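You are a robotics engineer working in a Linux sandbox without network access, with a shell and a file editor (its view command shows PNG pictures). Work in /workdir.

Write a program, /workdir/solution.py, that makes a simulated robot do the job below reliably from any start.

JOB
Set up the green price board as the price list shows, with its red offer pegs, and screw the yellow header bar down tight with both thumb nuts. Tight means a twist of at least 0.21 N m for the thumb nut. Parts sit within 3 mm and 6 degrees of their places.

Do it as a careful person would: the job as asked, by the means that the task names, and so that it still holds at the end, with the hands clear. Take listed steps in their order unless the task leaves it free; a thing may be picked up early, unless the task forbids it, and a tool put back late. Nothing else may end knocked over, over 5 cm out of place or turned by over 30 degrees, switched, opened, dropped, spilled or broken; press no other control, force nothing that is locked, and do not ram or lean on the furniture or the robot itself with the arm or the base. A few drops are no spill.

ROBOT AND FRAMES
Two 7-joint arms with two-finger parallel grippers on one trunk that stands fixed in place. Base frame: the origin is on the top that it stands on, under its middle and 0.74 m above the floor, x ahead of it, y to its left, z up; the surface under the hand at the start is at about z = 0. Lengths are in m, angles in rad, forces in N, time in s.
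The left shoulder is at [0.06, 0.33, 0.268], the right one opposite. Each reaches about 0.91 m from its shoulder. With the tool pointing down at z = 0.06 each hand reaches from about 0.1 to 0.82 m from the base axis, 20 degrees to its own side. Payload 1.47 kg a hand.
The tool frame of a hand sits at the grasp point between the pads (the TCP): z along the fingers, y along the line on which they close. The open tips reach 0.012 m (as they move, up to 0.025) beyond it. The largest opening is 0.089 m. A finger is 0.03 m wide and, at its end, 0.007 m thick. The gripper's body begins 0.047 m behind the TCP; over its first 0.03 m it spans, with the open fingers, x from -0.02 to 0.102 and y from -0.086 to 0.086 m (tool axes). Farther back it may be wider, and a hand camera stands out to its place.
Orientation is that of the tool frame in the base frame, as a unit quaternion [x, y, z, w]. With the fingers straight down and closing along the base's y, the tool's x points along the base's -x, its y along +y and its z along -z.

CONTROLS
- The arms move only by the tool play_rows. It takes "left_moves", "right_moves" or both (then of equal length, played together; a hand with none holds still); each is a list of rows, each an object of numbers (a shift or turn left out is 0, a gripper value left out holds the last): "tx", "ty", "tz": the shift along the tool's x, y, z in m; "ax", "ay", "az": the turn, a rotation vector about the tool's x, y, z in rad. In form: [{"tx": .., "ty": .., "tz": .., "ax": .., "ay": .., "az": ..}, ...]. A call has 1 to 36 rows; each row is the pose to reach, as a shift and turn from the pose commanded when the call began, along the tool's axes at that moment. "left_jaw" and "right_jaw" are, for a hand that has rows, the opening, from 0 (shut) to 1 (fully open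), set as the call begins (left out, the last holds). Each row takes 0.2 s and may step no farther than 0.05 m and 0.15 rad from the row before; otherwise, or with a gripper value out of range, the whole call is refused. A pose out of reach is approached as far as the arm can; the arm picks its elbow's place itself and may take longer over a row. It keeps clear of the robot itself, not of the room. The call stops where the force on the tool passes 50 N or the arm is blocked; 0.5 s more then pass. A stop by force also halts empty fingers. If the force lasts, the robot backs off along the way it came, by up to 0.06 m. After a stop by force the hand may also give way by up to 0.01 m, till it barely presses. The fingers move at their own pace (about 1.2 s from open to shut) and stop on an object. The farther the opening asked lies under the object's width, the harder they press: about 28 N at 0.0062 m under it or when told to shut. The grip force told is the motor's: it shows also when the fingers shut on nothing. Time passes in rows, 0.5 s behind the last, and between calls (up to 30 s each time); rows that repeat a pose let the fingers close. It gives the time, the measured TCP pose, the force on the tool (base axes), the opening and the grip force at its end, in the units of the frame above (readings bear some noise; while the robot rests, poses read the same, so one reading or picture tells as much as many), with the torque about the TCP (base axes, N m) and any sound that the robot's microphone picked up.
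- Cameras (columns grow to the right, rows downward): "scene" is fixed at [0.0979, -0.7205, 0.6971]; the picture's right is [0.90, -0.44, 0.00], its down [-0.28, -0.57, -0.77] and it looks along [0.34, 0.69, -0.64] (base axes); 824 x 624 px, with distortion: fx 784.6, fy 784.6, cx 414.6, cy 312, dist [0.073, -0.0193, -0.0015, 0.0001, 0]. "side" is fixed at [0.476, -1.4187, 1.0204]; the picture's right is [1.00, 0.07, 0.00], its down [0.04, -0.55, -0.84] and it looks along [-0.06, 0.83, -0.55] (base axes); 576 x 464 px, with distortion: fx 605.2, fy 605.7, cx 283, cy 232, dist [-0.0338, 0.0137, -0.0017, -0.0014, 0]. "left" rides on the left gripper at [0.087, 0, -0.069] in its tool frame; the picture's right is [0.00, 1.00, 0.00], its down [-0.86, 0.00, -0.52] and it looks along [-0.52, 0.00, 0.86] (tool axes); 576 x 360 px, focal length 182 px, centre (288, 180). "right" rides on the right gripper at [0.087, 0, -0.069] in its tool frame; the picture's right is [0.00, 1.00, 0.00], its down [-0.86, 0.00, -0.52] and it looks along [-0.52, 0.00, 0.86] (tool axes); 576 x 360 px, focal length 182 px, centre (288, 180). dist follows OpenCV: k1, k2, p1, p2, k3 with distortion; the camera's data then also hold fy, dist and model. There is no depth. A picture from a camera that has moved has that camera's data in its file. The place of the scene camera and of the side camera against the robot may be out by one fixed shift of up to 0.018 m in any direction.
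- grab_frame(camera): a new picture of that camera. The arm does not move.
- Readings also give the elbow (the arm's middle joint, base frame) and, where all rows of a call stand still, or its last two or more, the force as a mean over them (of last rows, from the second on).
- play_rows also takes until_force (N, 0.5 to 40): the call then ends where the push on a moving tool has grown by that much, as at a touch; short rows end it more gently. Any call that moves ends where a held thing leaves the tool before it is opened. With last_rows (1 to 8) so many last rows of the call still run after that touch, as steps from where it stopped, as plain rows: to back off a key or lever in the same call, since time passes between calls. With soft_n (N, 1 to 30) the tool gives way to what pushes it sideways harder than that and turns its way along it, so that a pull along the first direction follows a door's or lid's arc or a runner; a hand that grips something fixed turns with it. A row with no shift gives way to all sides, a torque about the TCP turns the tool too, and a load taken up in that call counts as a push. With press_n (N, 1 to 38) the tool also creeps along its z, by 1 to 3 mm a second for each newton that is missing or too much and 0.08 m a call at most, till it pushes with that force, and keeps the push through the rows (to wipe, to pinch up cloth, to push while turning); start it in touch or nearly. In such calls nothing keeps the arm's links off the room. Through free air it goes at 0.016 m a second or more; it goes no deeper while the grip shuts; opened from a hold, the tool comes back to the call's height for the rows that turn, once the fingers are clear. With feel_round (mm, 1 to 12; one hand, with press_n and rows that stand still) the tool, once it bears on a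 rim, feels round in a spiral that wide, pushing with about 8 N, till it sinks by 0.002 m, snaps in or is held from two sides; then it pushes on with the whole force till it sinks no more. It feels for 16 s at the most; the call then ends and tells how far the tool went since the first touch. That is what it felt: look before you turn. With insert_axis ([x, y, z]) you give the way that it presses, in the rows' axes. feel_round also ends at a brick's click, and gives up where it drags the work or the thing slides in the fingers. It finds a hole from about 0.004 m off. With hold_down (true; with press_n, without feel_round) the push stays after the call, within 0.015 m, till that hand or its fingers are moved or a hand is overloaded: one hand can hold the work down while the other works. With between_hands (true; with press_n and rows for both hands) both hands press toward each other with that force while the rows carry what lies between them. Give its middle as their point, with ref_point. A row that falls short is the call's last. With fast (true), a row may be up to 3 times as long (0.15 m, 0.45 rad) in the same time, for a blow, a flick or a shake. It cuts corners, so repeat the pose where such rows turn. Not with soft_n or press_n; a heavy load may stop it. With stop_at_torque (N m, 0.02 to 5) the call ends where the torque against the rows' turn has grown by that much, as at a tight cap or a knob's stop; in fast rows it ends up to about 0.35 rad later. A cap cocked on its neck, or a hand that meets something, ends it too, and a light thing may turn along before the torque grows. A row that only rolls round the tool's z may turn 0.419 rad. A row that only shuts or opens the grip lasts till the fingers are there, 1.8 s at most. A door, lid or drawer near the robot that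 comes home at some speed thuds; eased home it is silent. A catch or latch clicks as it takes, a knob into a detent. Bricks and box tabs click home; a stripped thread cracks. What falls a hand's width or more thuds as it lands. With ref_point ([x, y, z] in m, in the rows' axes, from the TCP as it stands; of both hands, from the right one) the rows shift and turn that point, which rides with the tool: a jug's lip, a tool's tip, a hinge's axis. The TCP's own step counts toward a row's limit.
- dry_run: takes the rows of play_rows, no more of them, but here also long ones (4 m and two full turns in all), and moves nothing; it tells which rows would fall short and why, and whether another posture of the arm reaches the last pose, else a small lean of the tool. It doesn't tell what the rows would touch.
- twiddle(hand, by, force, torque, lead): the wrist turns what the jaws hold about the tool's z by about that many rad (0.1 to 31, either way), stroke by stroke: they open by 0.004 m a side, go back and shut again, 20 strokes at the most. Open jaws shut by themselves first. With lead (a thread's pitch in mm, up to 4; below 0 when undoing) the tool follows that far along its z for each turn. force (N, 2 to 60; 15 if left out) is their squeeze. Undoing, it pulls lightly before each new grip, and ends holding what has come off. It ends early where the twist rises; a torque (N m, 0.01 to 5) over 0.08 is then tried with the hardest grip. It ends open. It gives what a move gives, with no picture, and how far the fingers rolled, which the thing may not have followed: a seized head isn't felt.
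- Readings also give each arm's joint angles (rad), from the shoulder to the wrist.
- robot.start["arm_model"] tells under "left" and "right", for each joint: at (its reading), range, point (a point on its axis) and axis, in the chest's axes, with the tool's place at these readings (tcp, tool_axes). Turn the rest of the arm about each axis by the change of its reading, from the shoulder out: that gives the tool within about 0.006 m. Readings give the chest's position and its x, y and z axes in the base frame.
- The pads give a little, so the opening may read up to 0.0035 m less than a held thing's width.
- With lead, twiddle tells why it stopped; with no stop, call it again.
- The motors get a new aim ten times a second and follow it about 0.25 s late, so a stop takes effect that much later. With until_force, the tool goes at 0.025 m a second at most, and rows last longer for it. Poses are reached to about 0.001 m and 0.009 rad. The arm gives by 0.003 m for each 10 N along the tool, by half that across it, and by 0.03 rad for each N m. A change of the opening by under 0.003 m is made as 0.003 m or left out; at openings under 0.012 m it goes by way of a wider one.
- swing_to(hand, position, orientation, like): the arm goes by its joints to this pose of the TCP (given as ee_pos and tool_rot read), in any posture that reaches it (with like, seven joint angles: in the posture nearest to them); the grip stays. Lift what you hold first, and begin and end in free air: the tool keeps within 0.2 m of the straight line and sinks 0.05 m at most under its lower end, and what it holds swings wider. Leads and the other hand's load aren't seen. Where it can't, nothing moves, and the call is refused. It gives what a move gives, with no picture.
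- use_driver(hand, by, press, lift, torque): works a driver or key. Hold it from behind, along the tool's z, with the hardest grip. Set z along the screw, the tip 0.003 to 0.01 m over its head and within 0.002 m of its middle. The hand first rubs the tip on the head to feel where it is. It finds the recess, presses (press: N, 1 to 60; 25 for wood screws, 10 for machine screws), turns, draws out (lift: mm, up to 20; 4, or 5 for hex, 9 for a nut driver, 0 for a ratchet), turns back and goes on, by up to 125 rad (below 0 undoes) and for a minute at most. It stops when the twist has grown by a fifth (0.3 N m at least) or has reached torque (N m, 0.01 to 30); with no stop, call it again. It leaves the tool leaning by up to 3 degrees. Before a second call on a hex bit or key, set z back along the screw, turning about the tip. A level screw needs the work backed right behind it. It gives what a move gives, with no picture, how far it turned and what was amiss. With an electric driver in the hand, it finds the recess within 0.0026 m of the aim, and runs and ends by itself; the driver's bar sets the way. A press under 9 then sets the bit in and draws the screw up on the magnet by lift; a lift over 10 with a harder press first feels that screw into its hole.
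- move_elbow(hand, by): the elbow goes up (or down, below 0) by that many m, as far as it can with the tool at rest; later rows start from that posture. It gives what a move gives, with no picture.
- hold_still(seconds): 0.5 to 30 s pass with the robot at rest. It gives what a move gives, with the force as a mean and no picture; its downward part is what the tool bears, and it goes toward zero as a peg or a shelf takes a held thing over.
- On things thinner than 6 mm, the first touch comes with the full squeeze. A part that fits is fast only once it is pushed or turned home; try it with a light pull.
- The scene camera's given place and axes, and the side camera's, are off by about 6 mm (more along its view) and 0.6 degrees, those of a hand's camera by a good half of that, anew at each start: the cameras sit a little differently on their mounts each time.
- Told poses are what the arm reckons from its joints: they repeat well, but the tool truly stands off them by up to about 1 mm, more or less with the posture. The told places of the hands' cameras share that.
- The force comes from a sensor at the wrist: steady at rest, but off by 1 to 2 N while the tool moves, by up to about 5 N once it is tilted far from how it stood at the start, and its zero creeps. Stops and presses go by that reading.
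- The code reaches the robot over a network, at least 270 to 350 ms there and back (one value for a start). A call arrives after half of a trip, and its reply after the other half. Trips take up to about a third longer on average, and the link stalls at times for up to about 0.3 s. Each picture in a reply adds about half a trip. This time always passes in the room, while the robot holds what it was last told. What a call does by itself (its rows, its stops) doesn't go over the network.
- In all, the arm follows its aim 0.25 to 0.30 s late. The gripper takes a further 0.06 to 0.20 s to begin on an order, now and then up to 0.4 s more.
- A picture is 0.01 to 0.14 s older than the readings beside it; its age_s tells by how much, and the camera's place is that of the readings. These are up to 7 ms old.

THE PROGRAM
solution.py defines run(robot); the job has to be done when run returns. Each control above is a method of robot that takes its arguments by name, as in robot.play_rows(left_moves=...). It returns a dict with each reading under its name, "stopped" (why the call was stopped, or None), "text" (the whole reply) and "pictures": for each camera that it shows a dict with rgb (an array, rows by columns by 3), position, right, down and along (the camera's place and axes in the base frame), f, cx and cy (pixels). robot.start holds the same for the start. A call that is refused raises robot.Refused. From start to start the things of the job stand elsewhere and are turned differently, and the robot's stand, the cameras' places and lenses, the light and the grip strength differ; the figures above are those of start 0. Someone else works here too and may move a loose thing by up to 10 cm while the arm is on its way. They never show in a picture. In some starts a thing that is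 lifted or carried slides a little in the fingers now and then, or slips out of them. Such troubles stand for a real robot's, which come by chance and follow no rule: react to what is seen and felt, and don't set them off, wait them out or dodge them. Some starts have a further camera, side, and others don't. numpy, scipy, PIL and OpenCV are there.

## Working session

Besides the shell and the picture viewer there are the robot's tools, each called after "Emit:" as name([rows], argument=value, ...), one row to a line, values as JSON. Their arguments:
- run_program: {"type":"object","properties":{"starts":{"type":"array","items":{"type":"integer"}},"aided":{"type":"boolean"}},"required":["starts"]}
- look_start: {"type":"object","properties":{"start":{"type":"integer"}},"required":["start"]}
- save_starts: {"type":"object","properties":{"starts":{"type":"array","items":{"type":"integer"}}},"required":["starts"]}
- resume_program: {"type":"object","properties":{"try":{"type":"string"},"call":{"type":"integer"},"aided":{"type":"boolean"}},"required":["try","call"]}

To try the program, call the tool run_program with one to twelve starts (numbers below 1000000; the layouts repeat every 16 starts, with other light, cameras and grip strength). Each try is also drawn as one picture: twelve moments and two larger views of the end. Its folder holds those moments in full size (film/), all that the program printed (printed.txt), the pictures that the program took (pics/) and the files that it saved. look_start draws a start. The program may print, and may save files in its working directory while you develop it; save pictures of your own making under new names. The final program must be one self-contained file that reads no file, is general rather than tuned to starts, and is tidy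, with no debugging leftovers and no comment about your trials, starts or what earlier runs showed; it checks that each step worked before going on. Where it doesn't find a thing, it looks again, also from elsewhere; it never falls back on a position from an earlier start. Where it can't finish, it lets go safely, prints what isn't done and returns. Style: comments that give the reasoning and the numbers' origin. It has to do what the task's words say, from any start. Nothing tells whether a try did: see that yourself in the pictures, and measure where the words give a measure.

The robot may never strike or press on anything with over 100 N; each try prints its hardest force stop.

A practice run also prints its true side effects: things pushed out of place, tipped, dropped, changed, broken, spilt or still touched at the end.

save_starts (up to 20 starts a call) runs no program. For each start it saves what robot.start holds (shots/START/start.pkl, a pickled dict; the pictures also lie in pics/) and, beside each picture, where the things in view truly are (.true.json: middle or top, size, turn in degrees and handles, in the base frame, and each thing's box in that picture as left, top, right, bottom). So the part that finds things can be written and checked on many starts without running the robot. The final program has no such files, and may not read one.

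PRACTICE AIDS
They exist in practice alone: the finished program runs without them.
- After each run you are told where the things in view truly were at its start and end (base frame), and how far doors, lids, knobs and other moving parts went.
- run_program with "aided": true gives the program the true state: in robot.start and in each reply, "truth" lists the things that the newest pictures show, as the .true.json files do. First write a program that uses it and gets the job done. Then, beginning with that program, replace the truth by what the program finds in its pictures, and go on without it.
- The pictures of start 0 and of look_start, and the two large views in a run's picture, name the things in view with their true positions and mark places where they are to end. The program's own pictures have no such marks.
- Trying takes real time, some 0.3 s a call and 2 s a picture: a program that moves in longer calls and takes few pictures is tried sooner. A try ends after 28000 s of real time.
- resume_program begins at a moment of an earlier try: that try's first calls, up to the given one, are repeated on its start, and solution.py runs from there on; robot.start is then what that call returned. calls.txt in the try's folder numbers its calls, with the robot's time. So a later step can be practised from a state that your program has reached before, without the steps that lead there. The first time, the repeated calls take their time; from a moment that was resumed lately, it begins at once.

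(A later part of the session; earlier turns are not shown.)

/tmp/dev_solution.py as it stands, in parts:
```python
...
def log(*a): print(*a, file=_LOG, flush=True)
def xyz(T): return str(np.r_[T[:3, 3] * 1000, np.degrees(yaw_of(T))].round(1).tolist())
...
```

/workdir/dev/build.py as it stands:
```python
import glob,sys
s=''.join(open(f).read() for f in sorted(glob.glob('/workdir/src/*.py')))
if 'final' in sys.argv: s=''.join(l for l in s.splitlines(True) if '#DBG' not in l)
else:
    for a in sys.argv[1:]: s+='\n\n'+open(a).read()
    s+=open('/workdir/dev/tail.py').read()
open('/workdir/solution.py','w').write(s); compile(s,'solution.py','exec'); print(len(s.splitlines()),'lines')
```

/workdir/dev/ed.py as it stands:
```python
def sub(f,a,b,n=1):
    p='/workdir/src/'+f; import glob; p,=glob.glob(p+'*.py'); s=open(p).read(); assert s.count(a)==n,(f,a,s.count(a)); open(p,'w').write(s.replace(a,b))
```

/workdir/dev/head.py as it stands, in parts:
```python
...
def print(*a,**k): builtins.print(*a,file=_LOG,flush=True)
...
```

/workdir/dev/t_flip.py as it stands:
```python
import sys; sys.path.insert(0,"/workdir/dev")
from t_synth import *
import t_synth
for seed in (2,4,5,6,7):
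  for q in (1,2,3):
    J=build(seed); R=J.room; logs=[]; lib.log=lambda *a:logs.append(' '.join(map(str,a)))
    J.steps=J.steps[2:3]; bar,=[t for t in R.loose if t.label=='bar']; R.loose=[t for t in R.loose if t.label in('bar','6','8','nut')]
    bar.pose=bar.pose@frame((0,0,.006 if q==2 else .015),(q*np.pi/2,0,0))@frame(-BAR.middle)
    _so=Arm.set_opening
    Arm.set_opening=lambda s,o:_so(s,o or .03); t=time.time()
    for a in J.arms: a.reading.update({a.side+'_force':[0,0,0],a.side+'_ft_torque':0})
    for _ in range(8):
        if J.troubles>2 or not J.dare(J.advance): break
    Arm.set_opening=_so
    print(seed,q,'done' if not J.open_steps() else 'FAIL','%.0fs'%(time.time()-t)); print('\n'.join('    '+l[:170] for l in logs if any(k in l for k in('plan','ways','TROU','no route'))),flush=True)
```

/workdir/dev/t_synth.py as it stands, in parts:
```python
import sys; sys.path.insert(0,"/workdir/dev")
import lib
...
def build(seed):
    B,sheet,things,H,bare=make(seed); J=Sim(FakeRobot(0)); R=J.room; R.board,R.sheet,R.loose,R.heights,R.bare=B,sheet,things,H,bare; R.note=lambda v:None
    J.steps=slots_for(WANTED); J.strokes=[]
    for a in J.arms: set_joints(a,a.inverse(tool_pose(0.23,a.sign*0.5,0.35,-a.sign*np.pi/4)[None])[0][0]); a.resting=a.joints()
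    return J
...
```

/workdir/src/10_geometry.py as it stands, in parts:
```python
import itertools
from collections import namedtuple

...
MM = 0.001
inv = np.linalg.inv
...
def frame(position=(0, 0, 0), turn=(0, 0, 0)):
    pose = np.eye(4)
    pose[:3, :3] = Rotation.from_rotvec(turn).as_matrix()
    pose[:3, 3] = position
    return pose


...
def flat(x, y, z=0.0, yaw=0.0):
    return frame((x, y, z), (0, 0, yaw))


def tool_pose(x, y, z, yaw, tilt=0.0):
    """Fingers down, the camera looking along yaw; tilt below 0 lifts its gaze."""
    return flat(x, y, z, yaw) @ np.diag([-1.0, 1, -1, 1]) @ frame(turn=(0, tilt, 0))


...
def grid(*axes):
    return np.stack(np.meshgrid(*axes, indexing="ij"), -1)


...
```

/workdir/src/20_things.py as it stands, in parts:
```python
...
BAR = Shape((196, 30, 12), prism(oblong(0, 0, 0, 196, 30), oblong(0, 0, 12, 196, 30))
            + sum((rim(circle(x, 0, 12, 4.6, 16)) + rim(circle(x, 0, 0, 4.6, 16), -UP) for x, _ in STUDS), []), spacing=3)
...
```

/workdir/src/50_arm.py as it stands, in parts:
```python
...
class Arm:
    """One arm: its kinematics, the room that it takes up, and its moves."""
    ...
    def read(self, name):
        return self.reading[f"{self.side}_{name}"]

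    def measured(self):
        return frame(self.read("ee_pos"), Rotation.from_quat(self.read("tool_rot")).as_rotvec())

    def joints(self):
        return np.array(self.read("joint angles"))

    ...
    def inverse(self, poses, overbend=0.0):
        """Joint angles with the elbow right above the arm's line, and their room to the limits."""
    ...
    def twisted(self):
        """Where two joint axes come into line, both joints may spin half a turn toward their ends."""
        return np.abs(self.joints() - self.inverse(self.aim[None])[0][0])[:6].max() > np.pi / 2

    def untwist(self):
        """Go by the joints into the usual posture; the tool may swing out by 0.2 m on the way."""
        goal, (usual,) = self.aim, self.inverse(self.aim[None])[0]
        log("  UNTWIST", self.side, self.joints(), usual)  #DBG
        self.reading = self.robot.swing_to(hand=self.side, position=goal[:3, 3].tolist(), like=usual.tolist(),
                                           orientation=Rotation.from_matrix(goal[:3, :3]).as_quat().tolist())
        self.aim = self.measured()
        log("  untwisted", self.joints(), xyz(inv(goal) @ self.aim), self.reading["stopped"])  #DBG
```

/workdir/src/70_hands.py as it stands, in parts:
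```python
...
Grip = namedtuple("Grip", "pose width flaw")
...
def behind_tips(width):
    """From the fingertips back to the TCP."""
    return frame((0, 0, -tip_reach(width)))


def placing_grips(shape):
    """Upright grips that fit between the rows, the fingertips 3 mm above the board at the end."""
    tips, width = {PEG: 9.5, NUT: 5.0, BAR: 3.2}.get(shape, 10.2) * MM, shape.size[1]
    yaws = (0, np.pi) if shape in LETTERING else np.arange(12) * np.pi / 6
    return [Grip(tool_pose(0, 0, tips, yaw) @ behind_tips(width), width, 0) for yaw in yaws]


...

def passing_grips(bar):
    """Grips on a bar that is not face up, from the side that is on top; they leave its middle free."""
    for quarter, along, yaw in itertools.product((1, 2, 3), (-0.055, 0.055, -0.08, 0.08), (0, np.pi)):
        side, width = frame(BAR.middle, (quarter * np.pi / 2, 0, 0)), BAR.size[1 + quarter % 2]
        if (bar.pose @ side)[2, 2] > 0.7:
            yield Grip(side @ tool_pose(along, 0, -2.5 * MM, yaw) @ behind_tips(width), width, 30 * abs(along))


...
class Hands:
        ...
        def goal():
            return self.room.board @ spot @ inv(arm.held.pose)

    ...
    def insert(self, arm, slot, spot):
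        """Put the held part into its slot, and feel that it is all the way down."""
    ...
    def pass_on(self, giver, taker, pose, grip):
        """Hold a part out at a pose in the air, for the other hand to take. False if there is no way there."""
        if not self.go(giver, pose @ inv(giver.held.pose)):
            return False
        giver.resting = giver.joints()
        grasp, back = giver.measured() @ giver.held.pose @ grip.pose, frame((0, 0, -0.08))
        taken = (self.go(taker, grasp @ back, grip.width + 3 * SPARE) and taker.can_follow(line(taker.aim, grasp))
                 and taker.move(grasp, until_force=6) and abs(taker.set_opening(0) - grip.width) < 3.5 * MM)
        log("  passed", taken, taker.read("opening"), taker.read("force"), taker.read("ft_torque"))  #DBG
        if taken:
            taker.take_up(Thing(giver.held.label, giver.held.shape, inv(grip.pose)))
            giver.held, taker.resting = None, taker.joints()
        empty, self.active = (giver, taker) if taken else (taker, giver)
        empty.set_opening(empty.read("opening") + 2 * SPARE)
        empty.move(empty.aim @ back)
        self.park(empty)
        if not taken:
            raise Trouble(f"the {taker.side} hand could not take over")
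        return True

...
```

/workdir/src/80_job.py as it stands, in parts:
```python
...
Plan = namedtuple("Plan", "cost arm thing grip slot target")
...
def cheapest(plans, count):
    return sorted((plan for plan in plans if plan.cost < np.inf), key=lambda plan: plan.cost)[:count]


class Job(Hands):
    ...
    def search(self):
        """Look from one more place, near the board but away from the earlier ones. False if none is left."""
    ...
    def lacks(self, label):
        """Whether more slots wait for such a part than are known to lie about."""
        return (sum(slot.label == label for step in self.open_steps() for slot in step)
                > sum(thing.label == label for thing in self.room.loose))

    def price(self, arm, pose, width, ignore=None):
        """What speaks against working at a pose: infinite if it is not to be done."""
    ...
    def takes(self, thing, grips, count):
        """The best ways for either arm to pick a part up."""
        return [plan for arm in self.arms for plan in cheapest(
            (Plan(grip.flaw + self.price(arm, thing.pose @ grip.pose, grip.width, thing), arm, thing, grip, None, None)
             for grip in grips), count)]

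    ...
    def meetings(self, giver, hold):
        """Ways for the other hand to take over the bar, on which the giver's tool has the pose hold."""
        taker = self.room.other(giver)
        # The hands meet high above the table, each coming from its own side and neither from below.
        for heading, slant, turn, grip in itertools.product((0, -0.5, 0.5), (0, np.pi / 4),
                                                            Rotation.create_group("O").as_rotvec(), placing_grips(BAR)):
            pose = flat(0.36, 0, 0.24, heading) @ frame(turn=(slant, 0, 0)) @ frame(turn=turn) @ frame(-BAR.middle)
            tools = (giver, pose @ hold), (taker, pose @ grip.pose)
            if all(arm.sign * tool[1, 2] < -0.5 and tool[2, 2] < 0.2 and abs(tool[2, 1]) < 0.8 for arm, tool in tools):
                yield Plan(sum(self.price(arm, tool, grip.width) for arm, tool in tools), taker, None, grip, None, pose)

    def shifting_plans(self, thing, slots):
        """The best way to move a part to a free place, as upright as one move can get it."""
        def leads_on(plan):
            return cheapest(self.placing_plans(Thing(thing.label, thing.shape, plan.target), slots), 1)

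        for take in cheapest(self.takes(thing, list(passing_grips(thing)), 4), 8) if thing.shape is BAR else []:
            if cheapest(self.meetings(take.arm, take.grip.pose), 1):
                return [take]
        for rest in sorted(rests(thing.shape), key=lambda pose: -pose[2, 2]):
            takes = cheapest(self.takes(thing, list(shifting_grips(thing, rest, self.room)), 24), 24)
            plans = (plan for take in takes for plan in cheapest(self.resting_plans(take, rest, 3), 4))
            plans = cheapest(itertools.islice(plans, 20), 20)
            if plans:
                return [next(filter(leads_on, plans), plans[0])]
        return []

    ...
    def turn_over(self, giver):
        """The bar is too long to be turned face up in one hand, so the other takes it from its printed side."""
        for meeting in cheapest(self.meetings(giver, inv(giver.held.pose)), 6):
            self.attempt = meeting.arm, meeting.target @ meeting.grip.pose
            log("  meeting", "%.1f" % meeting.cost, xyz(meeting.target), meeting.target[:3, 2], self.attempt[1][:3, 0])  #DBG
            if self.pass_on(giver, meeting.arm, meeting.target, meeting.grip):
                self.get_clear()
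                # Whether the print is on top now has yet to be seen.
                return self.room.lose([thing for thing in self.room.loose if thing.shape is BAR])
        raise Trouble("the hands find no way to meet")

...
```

```bash
cd /workdir; python - <<'E'
import sys; sys.path.insert(0,'/workdir/dev')
from ed import sub
sub('70','''def passing_grips(bar):
    """Grips on a bar that is not face up, from the side that is on top; they leave its middle free."""
    for quarter, along, yaw in itertools.product((1, 2, 3), (-0.055, 0.055, -0.08, 0.08), (0, np.pi)):
        side, width = frame(BAR.middle, (quarter * np.pi / 2, 0, 0)), BAR.size[1 + quarter % 2]
        if (bar.pose @ side)[2, 2] > 0.7:
            yield Grip(side @ tool_pose(along, 0, -2.5 * MM, yaw) @ behind_tips(width), width, 30 * abs(along))
''','''def bar_grips(sides, alongs):
    """Grips across the bar at some places along it, from its print (side 0), its back (2) or an edge."""
    for side, along, yaw in itertools.product(sides, alongs, (0, np.pi)):
        turned, width = frame(BAR.middle, (side * np.pi / 2, 0, 0)), BAR.size[1 + side % 2]
        yield Grip(turned @ tool_pose(along, 0, -2.5 * MM, yaw) @ behind_tips(width), width, 30 * abs(along))
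''')
sub('80','''        # The hands meet high above the table, each coming from its own side and neither from below.
        for heading, slant, turn, grip in itertools.product((0, -0.5, 0.5), (0, np.pi / 4),
                                                            Rotation.create_group("O").as_rotvec(), placing_grips(BAR)):
            pose = flat(0.36, 0, 0.24, heading) @ frame(turn=(slant, 0, 0)) @ frame(turn=turn) @ frame(-BAR.middle)
            tools = (giver, pose @ hold), (taker, pose @ grip.pose)
            if all(arm.sign * tool[1, 2] < -0.5 and tool[2, 2] < 0.2 and abs(tool[2, 1]) < 0.8 for arm, tool in tools):
''','''        # The hands meet high above the table, each leaning by 45 degrees from its own side, which
        # gives the bar a quarter turn. Leaning farther, the arms would drop their elbows.
        for yaw, slant, grip in itertools.product(grid((0, np.pi), (0, -0.4, 0.4)).sum(2).flat, (1, 3, 5, 7),
                                                  bar_grips((0, 1, 3), [0])):
            pose = flat(0.36, 0, 0.22, yaw) @ frame(turn=(slant * np.pi / 4, 0, 0)) @ frame(-BAR.middle)
            tools = (giver, pose @ hold), (taker, pose @ grip.pose)
            if all(arm.sign * tool[1, 2] < -0.5 and tool[2, 2] < -0.5 for arm, tool in tools):
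''')
sub('80','''        for take in cheapest(self.takes(thing, list(passing_grips(thing)), 4), 8) if thing.shape is BAR else []:
            if cheapest(self.meetings(take.arm, take.grip.pose), 1):
                return [take]
''','''        if thing.shape is BAR:
            # If it is not face up, it is taken from above and off its middle, for the other hand to take over.
            grips = [grip for grip in bar_grips((1, 2, 3), (-0.06, 0.06, -0.08, 0.08)) if (thing.pose @ grip.pose)[2, 2] < -0.7]
            for take in cheapest(self.takes(thing, grips, 4), 8):
                if cheapest(self.meetings(take.arm, take.grip.pose), 1):
                    return [take]
''')
sub('80','''"""The bar is too long to be turned face up in one hand, so the other takes it from its printed side."""''',
'''"""One hand cannot roll the bar over on the table, so the other takes it from its next side."""''')
sub('70','''        log("  passed", taken, taker.read("opening"), taker.read("force"), taker.read("ft_torque"))  #DBG
''','''        log("  passed", taken, taker.read("opening"), taker.read("force"), taker.read("ft_torque"), xyz(inv(grasp) @ taker.measured()), taker.reading["stopped"], giver.joints(), taker.joints())  #DBG
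''')
sub('50','''        self.reading = self.robot.swing_to(hand=self.side, position=goal[:3, 3].tolist(), like=usual.tolist(),
                                           orientation=Rotation.from_matrix(goal[:3, :3]).as_quat().tolist())
''','''        with contextlib.suppress(self.robot.Refused):  # then the arm works on as it is
            self.reading = self.robot.swing_to(hand=self.side, position=goal[:3, 3].tolist(), like=usual.tolist(),
                                               orientation=Rotation.from_matrix(goal[:3, :3]).as_quat().tolist())
''')
sub('10','import itertools\n','import contextlib\nimport itertools\n')
E
cat > /tmp/m.py <<'E'
import sys; sys.path.insert(0,"/workdir/dev")
from t_synth import *
J=build(2)
for giver in J.arms:
  for g in bar_grips((1,2,3),(-.06,.06)):
    ms=cheapest(J.meetings(giver,g.pose),3)
    print(giver.side,g.pose[:3,3]*1000,g.pose[:3,0].round(),[ '%.1f'%m.cost for m in ms], *([giver.inverse((ms[0].target@g.pose)[None])[0][0], ms[0].arm.inverse((ms[0].target@ms[0].grip.pose)[None])[0][0], (ms[0].target@g.pose)[:3,0],(ms[0].target@ms[0].grip.pose)[:3,0]] if ms else []))
E
python /tmp/m.py
```

```text
left [-60.   -22.52   6.  ] [-1.  0.  0.] ['3.0', '3.4', '3.5'] [ 0.64 -0.36  0.    2.61  1.13  0.4   0.08] [ 0.46 -0.14  0.    2.32  0.9   1.12 -0.43] [0.92 0.39 0.  ] [0.92 0.39 0.  ]
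left [-60.   -22.52   6.  ] [ 1. -0. -0.] ['3.9', '9.7'] [0.45 0.05 0.   2.11 0.89 1.14 2.73] [ 0.84 -0.47  0.    2.73  1.08  0.26  0.27] [-0.92  0.39 -0.  ] [ 0.92 -0.39  0.  ]
left [ 60.   -22.52   6.  ] [-1.  0.  0.] ['2.9', '3.0', '8.8'] [ 0.71 -0.55  0.    2.73  1.04  0.67 -0.04] [ 0.58 -0.35  0.    2.56  1.06  0.75 -0.16] [ 1. -0.  0.] [ 1. -0.  0.]
left [ 60.   -22.52   6.  ] [ 1. -0. -0.] ['3.7', '9.5'] [ 0.47 -0.35  0.    2.52  0.9   1.12  2.73] [ 0.84 -0.47  0.    2.73  1.08  0.26  0.27] [-0.92  0.39 -0.  ] [ 0.92 -0.39  0.  ]
left [-60.    -0.   -16.27] [-1.  0.  0.] ['3.0', '3.4', '3.5'] [ 0.64 -0.36  0.    2.61  1.13  0.4   0.08] [ 0.46 -0.14  0.    2.32  0.9   1.12 -0.43] [0.92 0.39 0.  ] [0.92 0.39 0.  ]
left [-60.    -0.   -16.27] [ 1.  0. -0.] ['2.9', '3.0', '3.9'] [ 0.71 -0.55  0.    2.73  1.04  0.67 -0.04] [ 0.58 -0.35  0.    2.56  1.05  0.75 -0.16] [ 1. -0.  0.] [ 1. -0. -0.]
left [ 60.    -0.   -16.27] [-1.  0.  0.] ['2.9', '3.0', '3.9'] [ 0.71 -0.55  0.    2.73  1.04  0.67 -0.04] [ 0.58 -0.35  0.    2.56  1.05  0.75 -0.16] [ 1. -0.  0.] [ 1. -0.  0.]
left [ 60.    -0.   -16.27] [ 1.  0. -0.] ['3.0', '3.4', '3.5'] [ 0.64 -0.36  0.    2.61  1.13  0.4   0.08] [ 0.46 -0.14  0.    2.32  0.9   1.12 -0.43] [0.92 0.39 0.  ] [ 0.92  0.39 -0.  ]
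left [-60.    22.52   6.  ] [-1.  0.  0.] ['3.7', '9.5'] [ 0.47 -0.35  0.    2.52  0.9   1.12  2.73] [ 0.84 -0.47  0.    2.73  1.08  0.26  0.27] [-0.92  0.39  0.  ] [ 0.92 -0.39 -0.  ]
left [-60.    22.52   6.  ] [1. 0. 0.] ['2.9', '3.0', '8.8'] [ 0.71 -0.55  0.    2.73  1.04  0.67 -0.04] [ 0.58 -0.35  0.    2.56  1.06  0.75 -0.16] [ 1. -0.  0.] [ 1. -0. -0.]
left [60.   22.52  6.  ] [-1.  0.  0.] ['3.9', '9.7'] [0.45 0.05 0.   2.11 0.89 1.14 2.73] [ 0.84 -0.47  0.    2.73  1.08  0.26  0.27] [-0.92  0.39  0.  ] [ 0.92 -0.39 -0.  ]
left [60.   22.52  6.  ] [1. 0. 0.] ['3.0', '3.4', '3.5'] [ 0.64 -0.36  0.    2.61  1.13  0.4   0.08] [ 0.46 -0.14  0.    2.32  0.9   1.12 -0.43] [0.92 0.39 0.  ] [ 0.92  0.39 -0.  ]
right [-60.   -22.52   6.  ] [-1.  0.  0.] ['3.7', '9.5'] [ 0.47 -0.35  0.    2.52  0.9   1.12  2.73] [ 0.84 -0.47  0.    2.72  1.08  0.26  0.27] [-0.92 -0.39  0.  ] [0.92 0.39 0.  ]
right [-60.   -22.52   6.  ] [ 1. -0. -0.] ['2.9', '3.0', '8.8'] [ 0.71 -0.55  0.    2.73  1.04  0.67 -0.04] [ 0.58 -0.35  0.    2.56  1.05  0.75 -0.16] [ 1. -0. -0.] [ 1. -0.  0.]
right [ 60.   -22.52   6.  ] [-1.  0.  0.] ['3.8', '9.6'] [0.45 0.05 0.   2.11 0.89 1.14 2.73] [ 0.84 -0.47  0.    2.72  1.08  0.26  0.27] [-0.92 -0.39  0.  ] [0.92 0.39 0.  ]
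right [ 60.   -22.52   6.  ] [ 1. -0. -0.] ['3.0', '3.3', '3.5'] [ 0.64 -0.36  0.    2.61  1.13  0.4   0.08] [ 0.46 -0.14  0.    2.32  0.9   1.12 -0.43] [ 0.92 -0.39 -0.  ] [ 0.92 -0.39  0.  ]
right [-60.    -0.   -16.27] [-1.  0.  0.] ['3.0', '3.3', '3.5'] [ 0.64 -0.36  0.    2.61  1.13  0.4   0.08] [ 0.46 -0.14  0.    2.32  0.9   1.12 -0.43] [ 0.92 -0.39  0.  ] [ 0.92 -0.39  0.  ]
right [-60.    -0.   -16.27] [ 1.  0. -0.] ['2.9', '3.0', '3.8'] [ 0.71 -0.55  0.    2.73  1.04  0.67 -0.04] [ 0.58 -0.35  0.    2.56  1.05  0.75 -0.16] [ 1. -0. -0.] [ 1. -0.  0.]
right [ 60.    -0.   -16.27] [-1.  0.  0.] ['2.9', '3.0', '3.8'] [ 0.71 -0.55  0.    2.73  1.04  0.67 -0.04] [ 0.58 -0.35  0.    2.56  1.05  0.75 -0.16] [ 1. -0.  0.] [ 1. -0.  0.]
right [ 60.    -0.   -16.27] [ 1.  0. -0.] ['3.0', '3.3', '3.5'] [ 0.64 -0.36  0.    2.61  1.13  0.4   0.08] [ 0.46 -0.14  0.    2.32  0.9   1.12 -0.43] [ 0.92 -0.39 -0.  ] [ 0.92 -0.39  0.  ]
right [-60.    22.52   6.  ] [-1.  0.  0.] ['3.0', '3.3', '3.5'] [ 0.64 -0.36  0.    2.61  1.13  0.4   0.08] [ 0.46 -0.14  0.    2.32  0.9   1.12 -0.43] [ 0.92 -0.39  0.  ] [ 0.92 -0.39  0.  ]
right [-60.    22.52   6.  ] [1. 0. 0.] ['3.8', '9.6'] [0.45 0.05 0.   2.11 0.89 1.14 2.73] [ 0.84 -0.47  0.    2.72  1.08  0.26  0.27] [-0.92 -0.39  0.  ] [0.92 0.39 0.  ]
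right [60.   22.52  6.  ] [-1.  0.  0.] ['2.9', '3.0', '8.8'] [ 0.71 -0.55  0.    2.73  1.04  0.67 -0.04] [ 0.58 -0.35  0.    2.56  1.05  0.75 -0.16] [ 1. -0.  0.] [ 1. -0.  0.]
right [60.   22.52  6.  ] [1. 0. 0.] ['3.7', '9.5'] [ 0.47 -0.35  0.    2.52  0.9   1.12  2.73] [ 0.84 -0.47  0.    2.72  1.08  0.26  0.27] [-0.92 -0.39  0.  ] [0.92 0.39 0.  ]
```

```bash
cd /workdir; cat > /tmp/m.py <<'E'
import sys; sys.path.insert(0,"/workdir/dev")
from t_synth import *
J=build(2); a=J.arms[0]
for x in (.30,.36,.42):
  for z in (.16,.22,.28,.34):
    out=[]
    for dx in (-.06,0,.06):
      T=frame((x+dx,0.015,z+.015))@frame(turn=(-np.pi/4,0,0))@tool_pose(0,0,0,np.pi)
      out.append(a.inverse(T[None])[0][0])
    print(x,z,T[:3,2].round(1),T[:3,0].round(1),*out)
E
python /tmp/m.py
```

```text
0.3 0.16 [ 0.  -0.7 -0.7] [ 1. -0.  0.] [ 0.96 -0.58  0.    2.92  1.32  0.43 -0.18] [ 0.75 -0.39  0.    2.76  1.3   0.56 -0.33] [ 0.61 -0.21  0.    2.6   1.25  0.66 -0.39]
0.3 0.22 [ 0.  -0.7 -0.7] [ 1. -0.  0.] [ 0.9  -0.76  0.    2.89  0.97  0.57  0.17] [ 0.72 -0.54  0.    2.73  1.04  0.66 -0.04] [ 0.59 -0.35  0.    2.56  1.06  0.74 -0.16]
0.3 0.28 [ 0.  -0.7 -0.7] [ 1. -0.  0.] [ 0.84 -0.85  0.    2.79  0.79  0.73  0.36] [ 0.68 -0.64  0.    2.64  0.88  0.8   0.15] [ 0.56 -0.44  0.    2.48  0.92  0.86  0.01]
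0.3 0.34 [ 0.  -0.7 -0.7] [ 1. -0.  0.] [ 0.8  -0.87  0.    2.64  0.7   0.88  0.48] [ 0.64 -0.67  0.    2.51  0.78  0.93  0.28] [ 0.53 -0.48  0.    2.36  0.82  0.98  0.15]
0.36 0.16 [ 0.  -0.7 -0.7] [ 1. -0.  0.] [ 0.75 -0.39  0.    2.76  1.3   0.56 -0.33] [ 0.61 -0.21  0.    2.6   1.25  0.66 -0.39] [ 0.51 -0.05  0.    2.42  1.19  0.73 -0.42]
0.36 0.22 [ 0.  -0.7 -0.7] [ 1. -0.  0.] [ 0.72 -0.54  0.    2.73  1.04  0.66 -0.04] [ 0.59 -0.35  0.    2.56  1.06  0.74 -0.16] [ 0.49 -0.17  0.    2.38  1.04  0.81 -0.22]
0.36 0.28 [ 0.  -0.7 -0.7] [ 1. -0.  0.] [ 0.68 -0.64  0.    2.64  0.88  0.8   0.15] [ 0.56 -0.44  0.    2.48  0.92  0.86  0.01] [ 0.47 -0.25  0.    2.3   0.93  0.91 -0.06]
0.36 0.34 [ 0.  -0.7 -0.7] [ 1. -0.  0.] [ 0.64 -0.67  0.    2.51  0.78  0.93  0.28] [ 0.53 -0.48  0.    2.36  0.82  0.98  0.15] [ 0.45 -0.29  0.    2.19  0.84  1.02  0.07]
0.42 0.16 [ 0.  -0.7 -0.7] [ 1. -0.  0.] [ 0.61 -0.21  0.    2.6   1.25  0.66 -0.39] [ 0.51 -0.05  0.    2.42  1.19  0.73 -0.42] [ 0.43  0.11  0.    2.23  1.13  0.79 -0.4 ]
0.42 0.22 [ 0.  -0.7 -0.7] [ 1. -0.  0.] [ 0.59 -0.35  0.    2.56  1.06  0.74 -0.16] [ 0.49 -0.17  0.    2.38  1.04  0.81 -0.22] [ 0.42  0.01  0.    2.19  1.01  0.87 -0.24]
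0.42 0.28 [ 0.  -0.7 -0.7] [ 1. -0.  0.] [ 0.56 -0.44  0.    2.48  0.92  0.86  0.01] [ 0.47 -0.25  0.    2.3   0.93  0.91 -0.06] [ 0.4  -0.06  0.    2.11  0.92  0.96 -0.1 ]
0.42 0.34 [ 0.  -0.7 -0.7] [ 1. -0.  0.] [ 0.53 -0.48  0.    2.36  0.82  0.98  0.15] [ 0.45 -0.29  0.    2.19  0.84  1.02  0.07] [ 0.38 -0.1   0.    2.    0.84  1.07  0.03]
```

```bash
cd /workdir; python - <<'E'
import sys; sys.path.insert(0,'/workdir/dev')
from ed import sub
sub('80','pose = flat(0.36, 0, 0.22, yaw)','pose = flat(0.36, 0, 0.28, yaw)')
sub('80','''                yield Plan(sum(self.price(arm, tool, grip.width) for arm, tool in tools), taker, None, grip, None, pose)
''','''                # With the cameras facing ahead, all joints of both wrists are far from their ends.
                cost = sum(self.price(arm, tool, grip.width) + 3 * (1 - tool[0, 0]) for arm, tool in tools)
                yield Plan(cost, taker, None, grip, None, pose)
''')
sub('80','''            grips = [grip for grip in bar_grips((1, 2, 3), (-0.06, 0.06, -0.08, 0.08)) if (thing.pose @ grip.pose)[2, 2] < -0.7]
            for take in cheapest(self.takes(thing, grips, 4), 8):
                if cheapest(self.meetings(take.arm, take.grip.pose), 1):
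                    return [take]
''','''            grips = [grip for grip in bar_grips((1, 2, 3), (-0.06, 0.06, -0.08, 0.08))
                     if (thing.pose @ grip.pose)[2, 2] < -0.7]
            passes = [take._replace(cost=take.cost + meeting.cost) for take in self.takes(thing, grips, 4)
                      for meeting in cheapest(self.meetings(take.arm, take.grip.pose), 1)]
            if passes:
                return passes
''')
E
timeout 550 python dev/t_flip.py 2>&1 | cut -c1-150 | tail -60
```

```text
Trouble: the right hand could not take over.
Trouble: the left hand could not take over.
4 2 FAIL 13s
    plan bar right [481.79  46.88  12.   -84.65] grip [ 80.    -0.   -16.27   0.  ] 1.00 to False 17.0 t 0.0 SHIFT -1.0>9.0
    TROUBLE Trouble the left hand could not take over [440.   -15.75 295.75 180.  ]
    plan bar left [200.   2.  12. -90.] grip [ -60.     -0.    -16.27 -180.  ] 1.00 to False 6.0 t 0.0 SHIFT -1.0>9.0
    TROUBLE Trouble the right hand could not take over [420.    15.75 295.75 180.  ]
    plan bar right [200.   2.  12. -90.] grip [ 60.    -0.   -16.27   0.  ] 1.00 to False 6.7 t 0.0 SHIFT -1.0>9.0
    TROUBLE Trouble the left hand could not take over [409.13 -37.87 295.75 157.08]
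4 3 done 4s
    plan bar right [487.76  47.44  15.   -84.65] grip [ 80.   -22.52   6.   151.12] -0.00 to False 16.2 t 0.0 SHIFT -0.0>9.0
    plan bar right [200.   2.   0. -90.] grip [ 0.    0.   27.97 -0.  ] -1.00 to [ 0. 87. 18. -0.] 3.5 t 0.0 
5 1 done 4s
    plan bar left [ 408.21 -248.03   15.    -98.66] grip [-60.    22.52   6.    28.88] 0.00 to False 5.7 t 0.0 SHIFT 0.0>9.0
    plan bar left [224.   2.   0.  90.] grip [ 0.    0.   27.97 -0.  ] -1.00 to [ 0. 87. 18. -0.] 9.3 t 0.0 
Trouble: the right hand could not take over.
Trouble: the left hand could not take over.
Trouble: the left hand could not take over.
5 2 FAIL 17s
    plan bar left [ 402.28 -247.13   12.     81.34] grip [-60.    -0.   -16.27   0.  ] 1.00 to False 6.2 t 0.0 SHIFT -1.0>9.0
    TROUBLE Trouble the right hand could not take over [300.    15.75 295.75 180.  ]
    plan bar right [224.   2.  12.  90.] grip [ -60.     -0.    -16.27 -180.  ] 1.00 to False 6.0 t 0.0 SHIFT -1.0>9.0
    TROUBLE Trouble the left hand could not take over [ 420.    -15.75  295.75 -180.  ]
    plan bar right [224.   2.  12.  90.] grip [ -60.     -0.    -16.27 -180.  ] 1.00 to False 6.7 t 0.0 SHIFT -1.0>9.0
    TROUBLE Trouble the left hand could not take over [409.13 -37.87 295.75 157.08]
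5 3 done 7s
    plan bar right [ 396.34 -246.22   15.     81.34] grip [-60.   -22.52   6.   151.12] -0.00 to False 6.1 t 0.0 SHIFT -0.0>9.0
    plan bar right [224.   2.   0. -90.] grip [ 0.    0.   27.97 -0.  ] -1.00 to [ 0. 87. 18. -0.] 8.9 t 0.0 
6 1 done 6s
    plan bar right [ 546.39 -335.21   15.   -176.07] grip [  60.     22.52    6.   -180.  ] 0.00 to False 5.8 t 0.0 SHIFT 0.0>9.0
    plan bar left [332. 134.   0. 180.] grip [ 0.    0.   27.97 -0.  ] -1.00 to [ 0. 87. 18. -0.] 3.6 t 0.0 
Trouble: the left hand could not take over.
Trouble: the right hand could not take over.
Trouble: the right hand could not take over.
6 2 FAIL 12s
    plan bar right [ 545.98 -329.23   12.      3.93] grip [  60.     -0.    -16.27 -180.  ] 1.00 to False 6.4 t 0.0 SHIFT -1.0>9.0
    TROUBLE Trouble the left hand could not take over [300.   -15.75 295.75 180.  ]
    plan bar left [332. 134.  12.  -0.] grip [ -60.     -0.    -16.27 -180.  ] 1.00 to False 6.1 t 0.0 SHIFT -1.0>9.0
    TROUBLE Trouble the right hand could not take over [420.    15.75 295.75 180.  ]
    plan bar left [332. 134.  12.  -0.] grip [ -60.     -0.    -16.27 -180.  ] 1.00 to False 6.7 t 0.0 SHIFT -1.0>9.0
    TROUBLE Trouble the right hand could not take over [ 409.13   37.87  295.75 -157.08]
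6 3 done 5s
    plan bar right [ 545.57 -323.24   15.      3.93] grip [ 60.   -22.52   6.    -0.  ] -0.00 to False 12.7 t 0.0 SHIFT -0.0>9.0
    plan bar left [332. 134.   0.  -0.] grip [  0.     0.    27.97 180.  ] -1.00 to [ 0. 87. 18. -0.] 4.0 t 0.0 
7 1 done 5s
    plan bar left [ 442.4  -259.66   15.    -60.96] grip [-60.    22.52   6.    28.88] 0.00 to False 5.5 t 0.0 SHIFT 0.0>9.0
    plan bar right [224. 146.   0.  45.] grip [  0.     0.    27.97 180.  ] -1.00 to [ 0. 87. 18. -0.] 3.7 t 0.0 
Trouble: the right hand could not take over.
Trouble: the left hand could not take over.
Trouble: the left hand could not take over.
7 2 FAIL 12s
    plan bar left [ 437.16 -262.57   12.    119.04] grip [-60.    -0.   -16.27   0.  ] 1.00 to False 6.0 t 0.0 SHIFT -1.0>9.0
    TROUBLE Trouble the right hand could not take over [300.    15.75 295.75 180.  ]
    plan bar right [224. 146.  12.  45.] grip [ -60.     -0.    -16.27 -180.  ] 1.00 to False 6.0 t 0.0 SHIFT -1.0>9.0
    TROUBLE Trouble the left hand could not take over [ 420.    -15.75  295.75 -180.  ]
    plan bar right [224. 146.  12.  45.] grip [ -60.     -0.    -16.27 -180.  ] 1.00 to False 6.7 t 0.0 SHIFT -1.0>9.0
    TROUBLE Trouble the left hand could not take over [409.13 -37.87 295.75 157.08]
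7 3 done 3s
    plan bar right [ 431.91 -265.48   15.    119.04] grip [-60.   -22.52   6.   151.12] -0.00 to False 5.9 t 0.0 SHIFT -0.0>9.0
    plan bar left [224. 146.   0.  -0.] grip [  0.     0.    27.97 180.  ] -1.00 to [ 0. 87. 18. -0.] 3.6 t 0.0 
```

```bash
cd /workdir; cat > exp/flip.py <<'E'
BUDGET = 1100
_survey = Job.survey
def _sv(self):
    _survey(self); room = self.room; self.steps = self.steps[2:3]
    while self.lacks('bar') and self.search(): pass
    bar, = [t for t in room.loose if t.shape is BAR]
    bar.pose = bar.pose @ frame((0, 0, .012), (np.pi, 0, 0))
Job.survey = _sv
_raise = Arm.raise_elbow
def _re(self):
    r = _raise(self)
    if self.twisted(): log('  TWISTED', self.side, self.joints(), self.inverse(self.aim[None])[0][0])
    return r
Arm.raise_elbow = _re
E
python dev/build.py exp/flip.py
```

```text
2280 lines
```

Emit:
run_program(starts=[1,10,5])

```text
start 1: the program ran to its end; ended at 541 s after 255 calls; force stops 0; side effects: none; picture: runs/036_start1/film.png
truly, at the start (base frame, m): price board middle [0.348, 0.188, 0.023], turned -90.0 degrees; pine name block middle [0.333, -0.008, 0.016], turned -98.0 degrees; number one block middle [0.386, 0.399, 0.016], turned -74.0 degrees; number two block middle [0.19, 0.441, 0.016], turned -57.0 degrees; number zero block middle [0.476, 0.347, 0.016], turned -95.0 degrees; offer peg middle [0.272, -0.064, 0.012], turned 0.0 degrees; softener name block middle [0.467, 0.009, 0.016], turned -68.0 degrees; number one block middle [0.353, 0.329, 0.016], turned -68.0 degrees; number seven block middle [0.152, 0.216, 0.016], turned -74.0 degrees; number five block middle [0.48, 0.444, 0.016], turned -65.0 degrees; drink mix name block middle [0.187, 0.077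, 0.016], turned -64.0 degrees; number three block middle [0.344, 0.483, 0.016], turned -88.0 degrees; number four block middle [0.416, 0.331, 0.016], turned -89.0 degrees; number nine block middle [0.175, 0.386, 0.016], turned -79.0 degrees; offer peg middle [0.165, 0.167, 0.012], turned 113.0 degrees; header bar middle [0.529, -0.145, 0.006], turned -20.0 degrees
truly, at the end (base frame, m): price board middle [0.348, 0.188, 0.023], turned -90.0 degrees; pine name block middle [0.333, -0.008, 0.016], turned -98.0 degrees; number one block middle [0.386, 0.399, 0.016], turned -74.0 degrees; number two block middle [0.19, 0.441, 0.016], turned -57.0 degrees; number zero block middle [0.476, 0.347, 0.016], turned -95.0 degrees; offer peg middle [0.272, -0.064, 0.012], turned 0.0 degrees; softener name block middle [0.467, 0.009, 0.016], turned -68.0 degrees; number one block middle [0.353, 0.329, 0.016], turned -68.0 degrees; number seven block middle [0.152, 0.216, 0.016], turned -74.0 degrees; number five block middle [0.48, 0.444, 0.016], turned -65.0 degrees; drink mix name block middle [0.187, 0.077, 0.016], turned -64.0 degrees; number three block middle [0.344, 0.483, 0.016], turned -88.0 degrees; number four block middle [0.416, 0.331, 0.016], turned -89.0 degrees; number nine block middle [0.175, 0.386, 0.016], turned -79.0 degrees; offer peg middle [0.165, 0.167, 0.012], turned 113.0 degrees; header bar middle [0.436, 0.188, 0.024], turned -90.0 degrees
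The board is set up and both nuts are tight.

start 10: the program ran to its end; ended at 1201 s after 493 calls; force stops 0; side effects: none; picture: runs/036_start10/film.png
truly, at the start (base frame, m): price board middle [0.346, -0.056, 0.023], turned -93.0 degrees; pine name block middle [0.339, -0.222, 0.016], turned -77.0 degrees; number one block middle [0.399, 0.161, 0.016], turned -92.0 degrees; number two block middle [0.19, 0.118, 0.016], turned -116.0 degrees; number zero block middle [0.465, 0.08, 0.016], turned -77.0 degrees; offer peg middle [0.612, -0.304, 0.012], turned 4.0 degrees; softener name block middle [0.403, -0.255, 0.016], turned -112.0 degrees; number one block middle [0.334, 0.087, 0.016], turned -100.0 degrees; number seven block middle [0.149, -0.034, 0.016], turned -109.0 degrees; number five block middle [0.472, 0.138, 0.016], turned -80.0 degrees; drink mix name block middle [0.252, -0.265, 0.016], turned -83.0 degrees; number three block middle [0.343, 0.232, 0.016], turned -94.0 degrees; number four block middle [0.397, 0.099, 0.016], turned -106.0 degrees; number nine block middle [0.251, 0.182, 0.016], turned -79.0 degrees; offer peg middle [0.337, -0.288, 0.012], turned 169.0 degrees; header bar middle [0.241, -0.401, 0.006], turned -163.0 degrees
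truly, at the end (base frame, m): price board middle [0.346, -0.056, 0.023], turned -93.0 degrees; pine name block middle [0.339, -0.222, 0.016], turned -77.0 degrees; number one block middle [0.399, 0.161, 0.016], turned -92.0 degrees; number two block middle [0.19, 0.118, 0.016], turned -116.0 degrees; number zero block middle [0.465, 0.08, 0.016], turned -77.0 degrees; offer peg middle [0.612, -0.304, 0.012], turned 4.0 degrees; softener name block middle [0.403, -0.255, 0.016], turned -112.0 degrees; number one block middle [0.334, 0.087, 0.016], turned -100.0 degrees; number seven block middle [0.149, -0.034, 0.016], turned -109.0 degrees; number five block middle [0.472, 0.138, 0.016], turned -80.0 degrees; drink mix name block middle [0.252, -0.265, 0.016], turned -83.0 degrees; number three block middle [0.343, 0.232, 0.016], turned -94.0 degrees; number four block middle [0.397, 0.099, 0.016], turned -106.0 degrees; number nine block middle [0.251, 0.182, 0.016], turned -79.0 degrees; offer peg middle [0.337, -0.288, 0.012], turned 169.0 degrees; header bar middle [0.128, 0.096, 0.015], turned 90.0 degrees
Trouble: the bar cannot be taken as it seems to lie.
Trouble: the bar cannot be taken as it seems to lie.
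Trouble: the bar cannot be taken as it seems to lie.
Trouble: the bar cannot be taken as it seems to lie.
Trouble: the bar cannot be taken as it seems to lie.
Trouble: the bar cannot be taken as it seems to lie.
Trouble: the bar cannot be taken as it seems to lie.
Trouble: the bar cannot be taken as it seems to lie.
Trouble: the bar cannot be taken as it seems to lie.
Trouble: the bar cannot be taken as it seems to lie.
OVER BUDGET

start 5: the program ran to its end; ended at 511 s after 227 calls; force stops 0; side effects: none; picture: runs/036_start5/film.png
truly, at the start (base frame, m): price board middle [0.396, 0.005, 0.023], turned -89.0 degrees; pine name block middle [0.316, -0.161, 0.016], turned -91.0 degrees; number one block middle [0.414, 0.251, 0.016], turned -104.0 degrees; number two block middle [0.25, 0.336, 0.016], turned -123.0 degrees; number zero block middle [0.46, 0.165, 0.016], turned -80.0 degrees; offer peg middle [0.217, -0.335, 0.012], turned 178.0 degrees; softener name block middle [0.421, -0.156, 0.016], turned -75.0 degrees; number one block middle [0.198, 0.06, 0.016], turned -87.0 degrees; number seven block middle [0.214, 0.143, 0.016], turned -106.0 degrees; number five block middle [0.505, 0.243, 0.016], turned -88.0 degrees; drink mix name block middle [0.213, -0.15, 0.016], turned -105.0 degrees; number three block middle [0.331, 0.314, 0.016], turned -111.0 degrees; number four block middle [0.329, 0.188, 0.016], turned -115.0 degrees; number nine block middle [0.229, 0.214, 0.016], turned -71.0 degrees; offer peg middle [0.144, 0.057, 0.012], turned -169.0 degrees; header bar middle [0.337, -0.24, 0.006], turned -179.0 degrees
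truly, at the end (base frame, m): price board middle [0.396, 0.005, 0.023], turned -89.0 degrees; pine name block middle [0.316, -0.161, 0.016], turned -91.0 degrees; number one block middle [0.414, 0.251, 0.016], turned -104.0 degrees; number two block middle [0.25, 0.336, 0.016], turned -123.0 degrees; number zero block middle [0.46, 0.165, 0.016], turned -80.0 degrees; offer peg middle [0.217, -0.335, 0.012], turned 178.0 degrees; softener name block middle [0.421, -0.156, 0.016], turned -75.0 degrees; number one block middle [0.198, 0.06, 0.016], turned -87.0 degrees; number seven block middle [0.214, 0.143, 0.016], turned -106.0 degrees; number five block middle [0.505, 0.243, 0.016], turned -88.0 degrees; drink mix name block middle [0.27, -0.161, 0.016], turned -100.0 degrees; number three block middle [0.331, 0.314, 0.016], turned -111.0 degrees; number four block middle [0.329, 0.188, 0.016], turned -115.0 degrees; number nine block middle [0.229, 0.214, 0.016], turned -71.0 degrees; offer peg middle [0.144, 0.057, 0.012], turned -169.0 degrees; header bar middle [0.484, 0.006, 0.024], turned -89.0 degrees
The board is set up and both nuts are tight.
```

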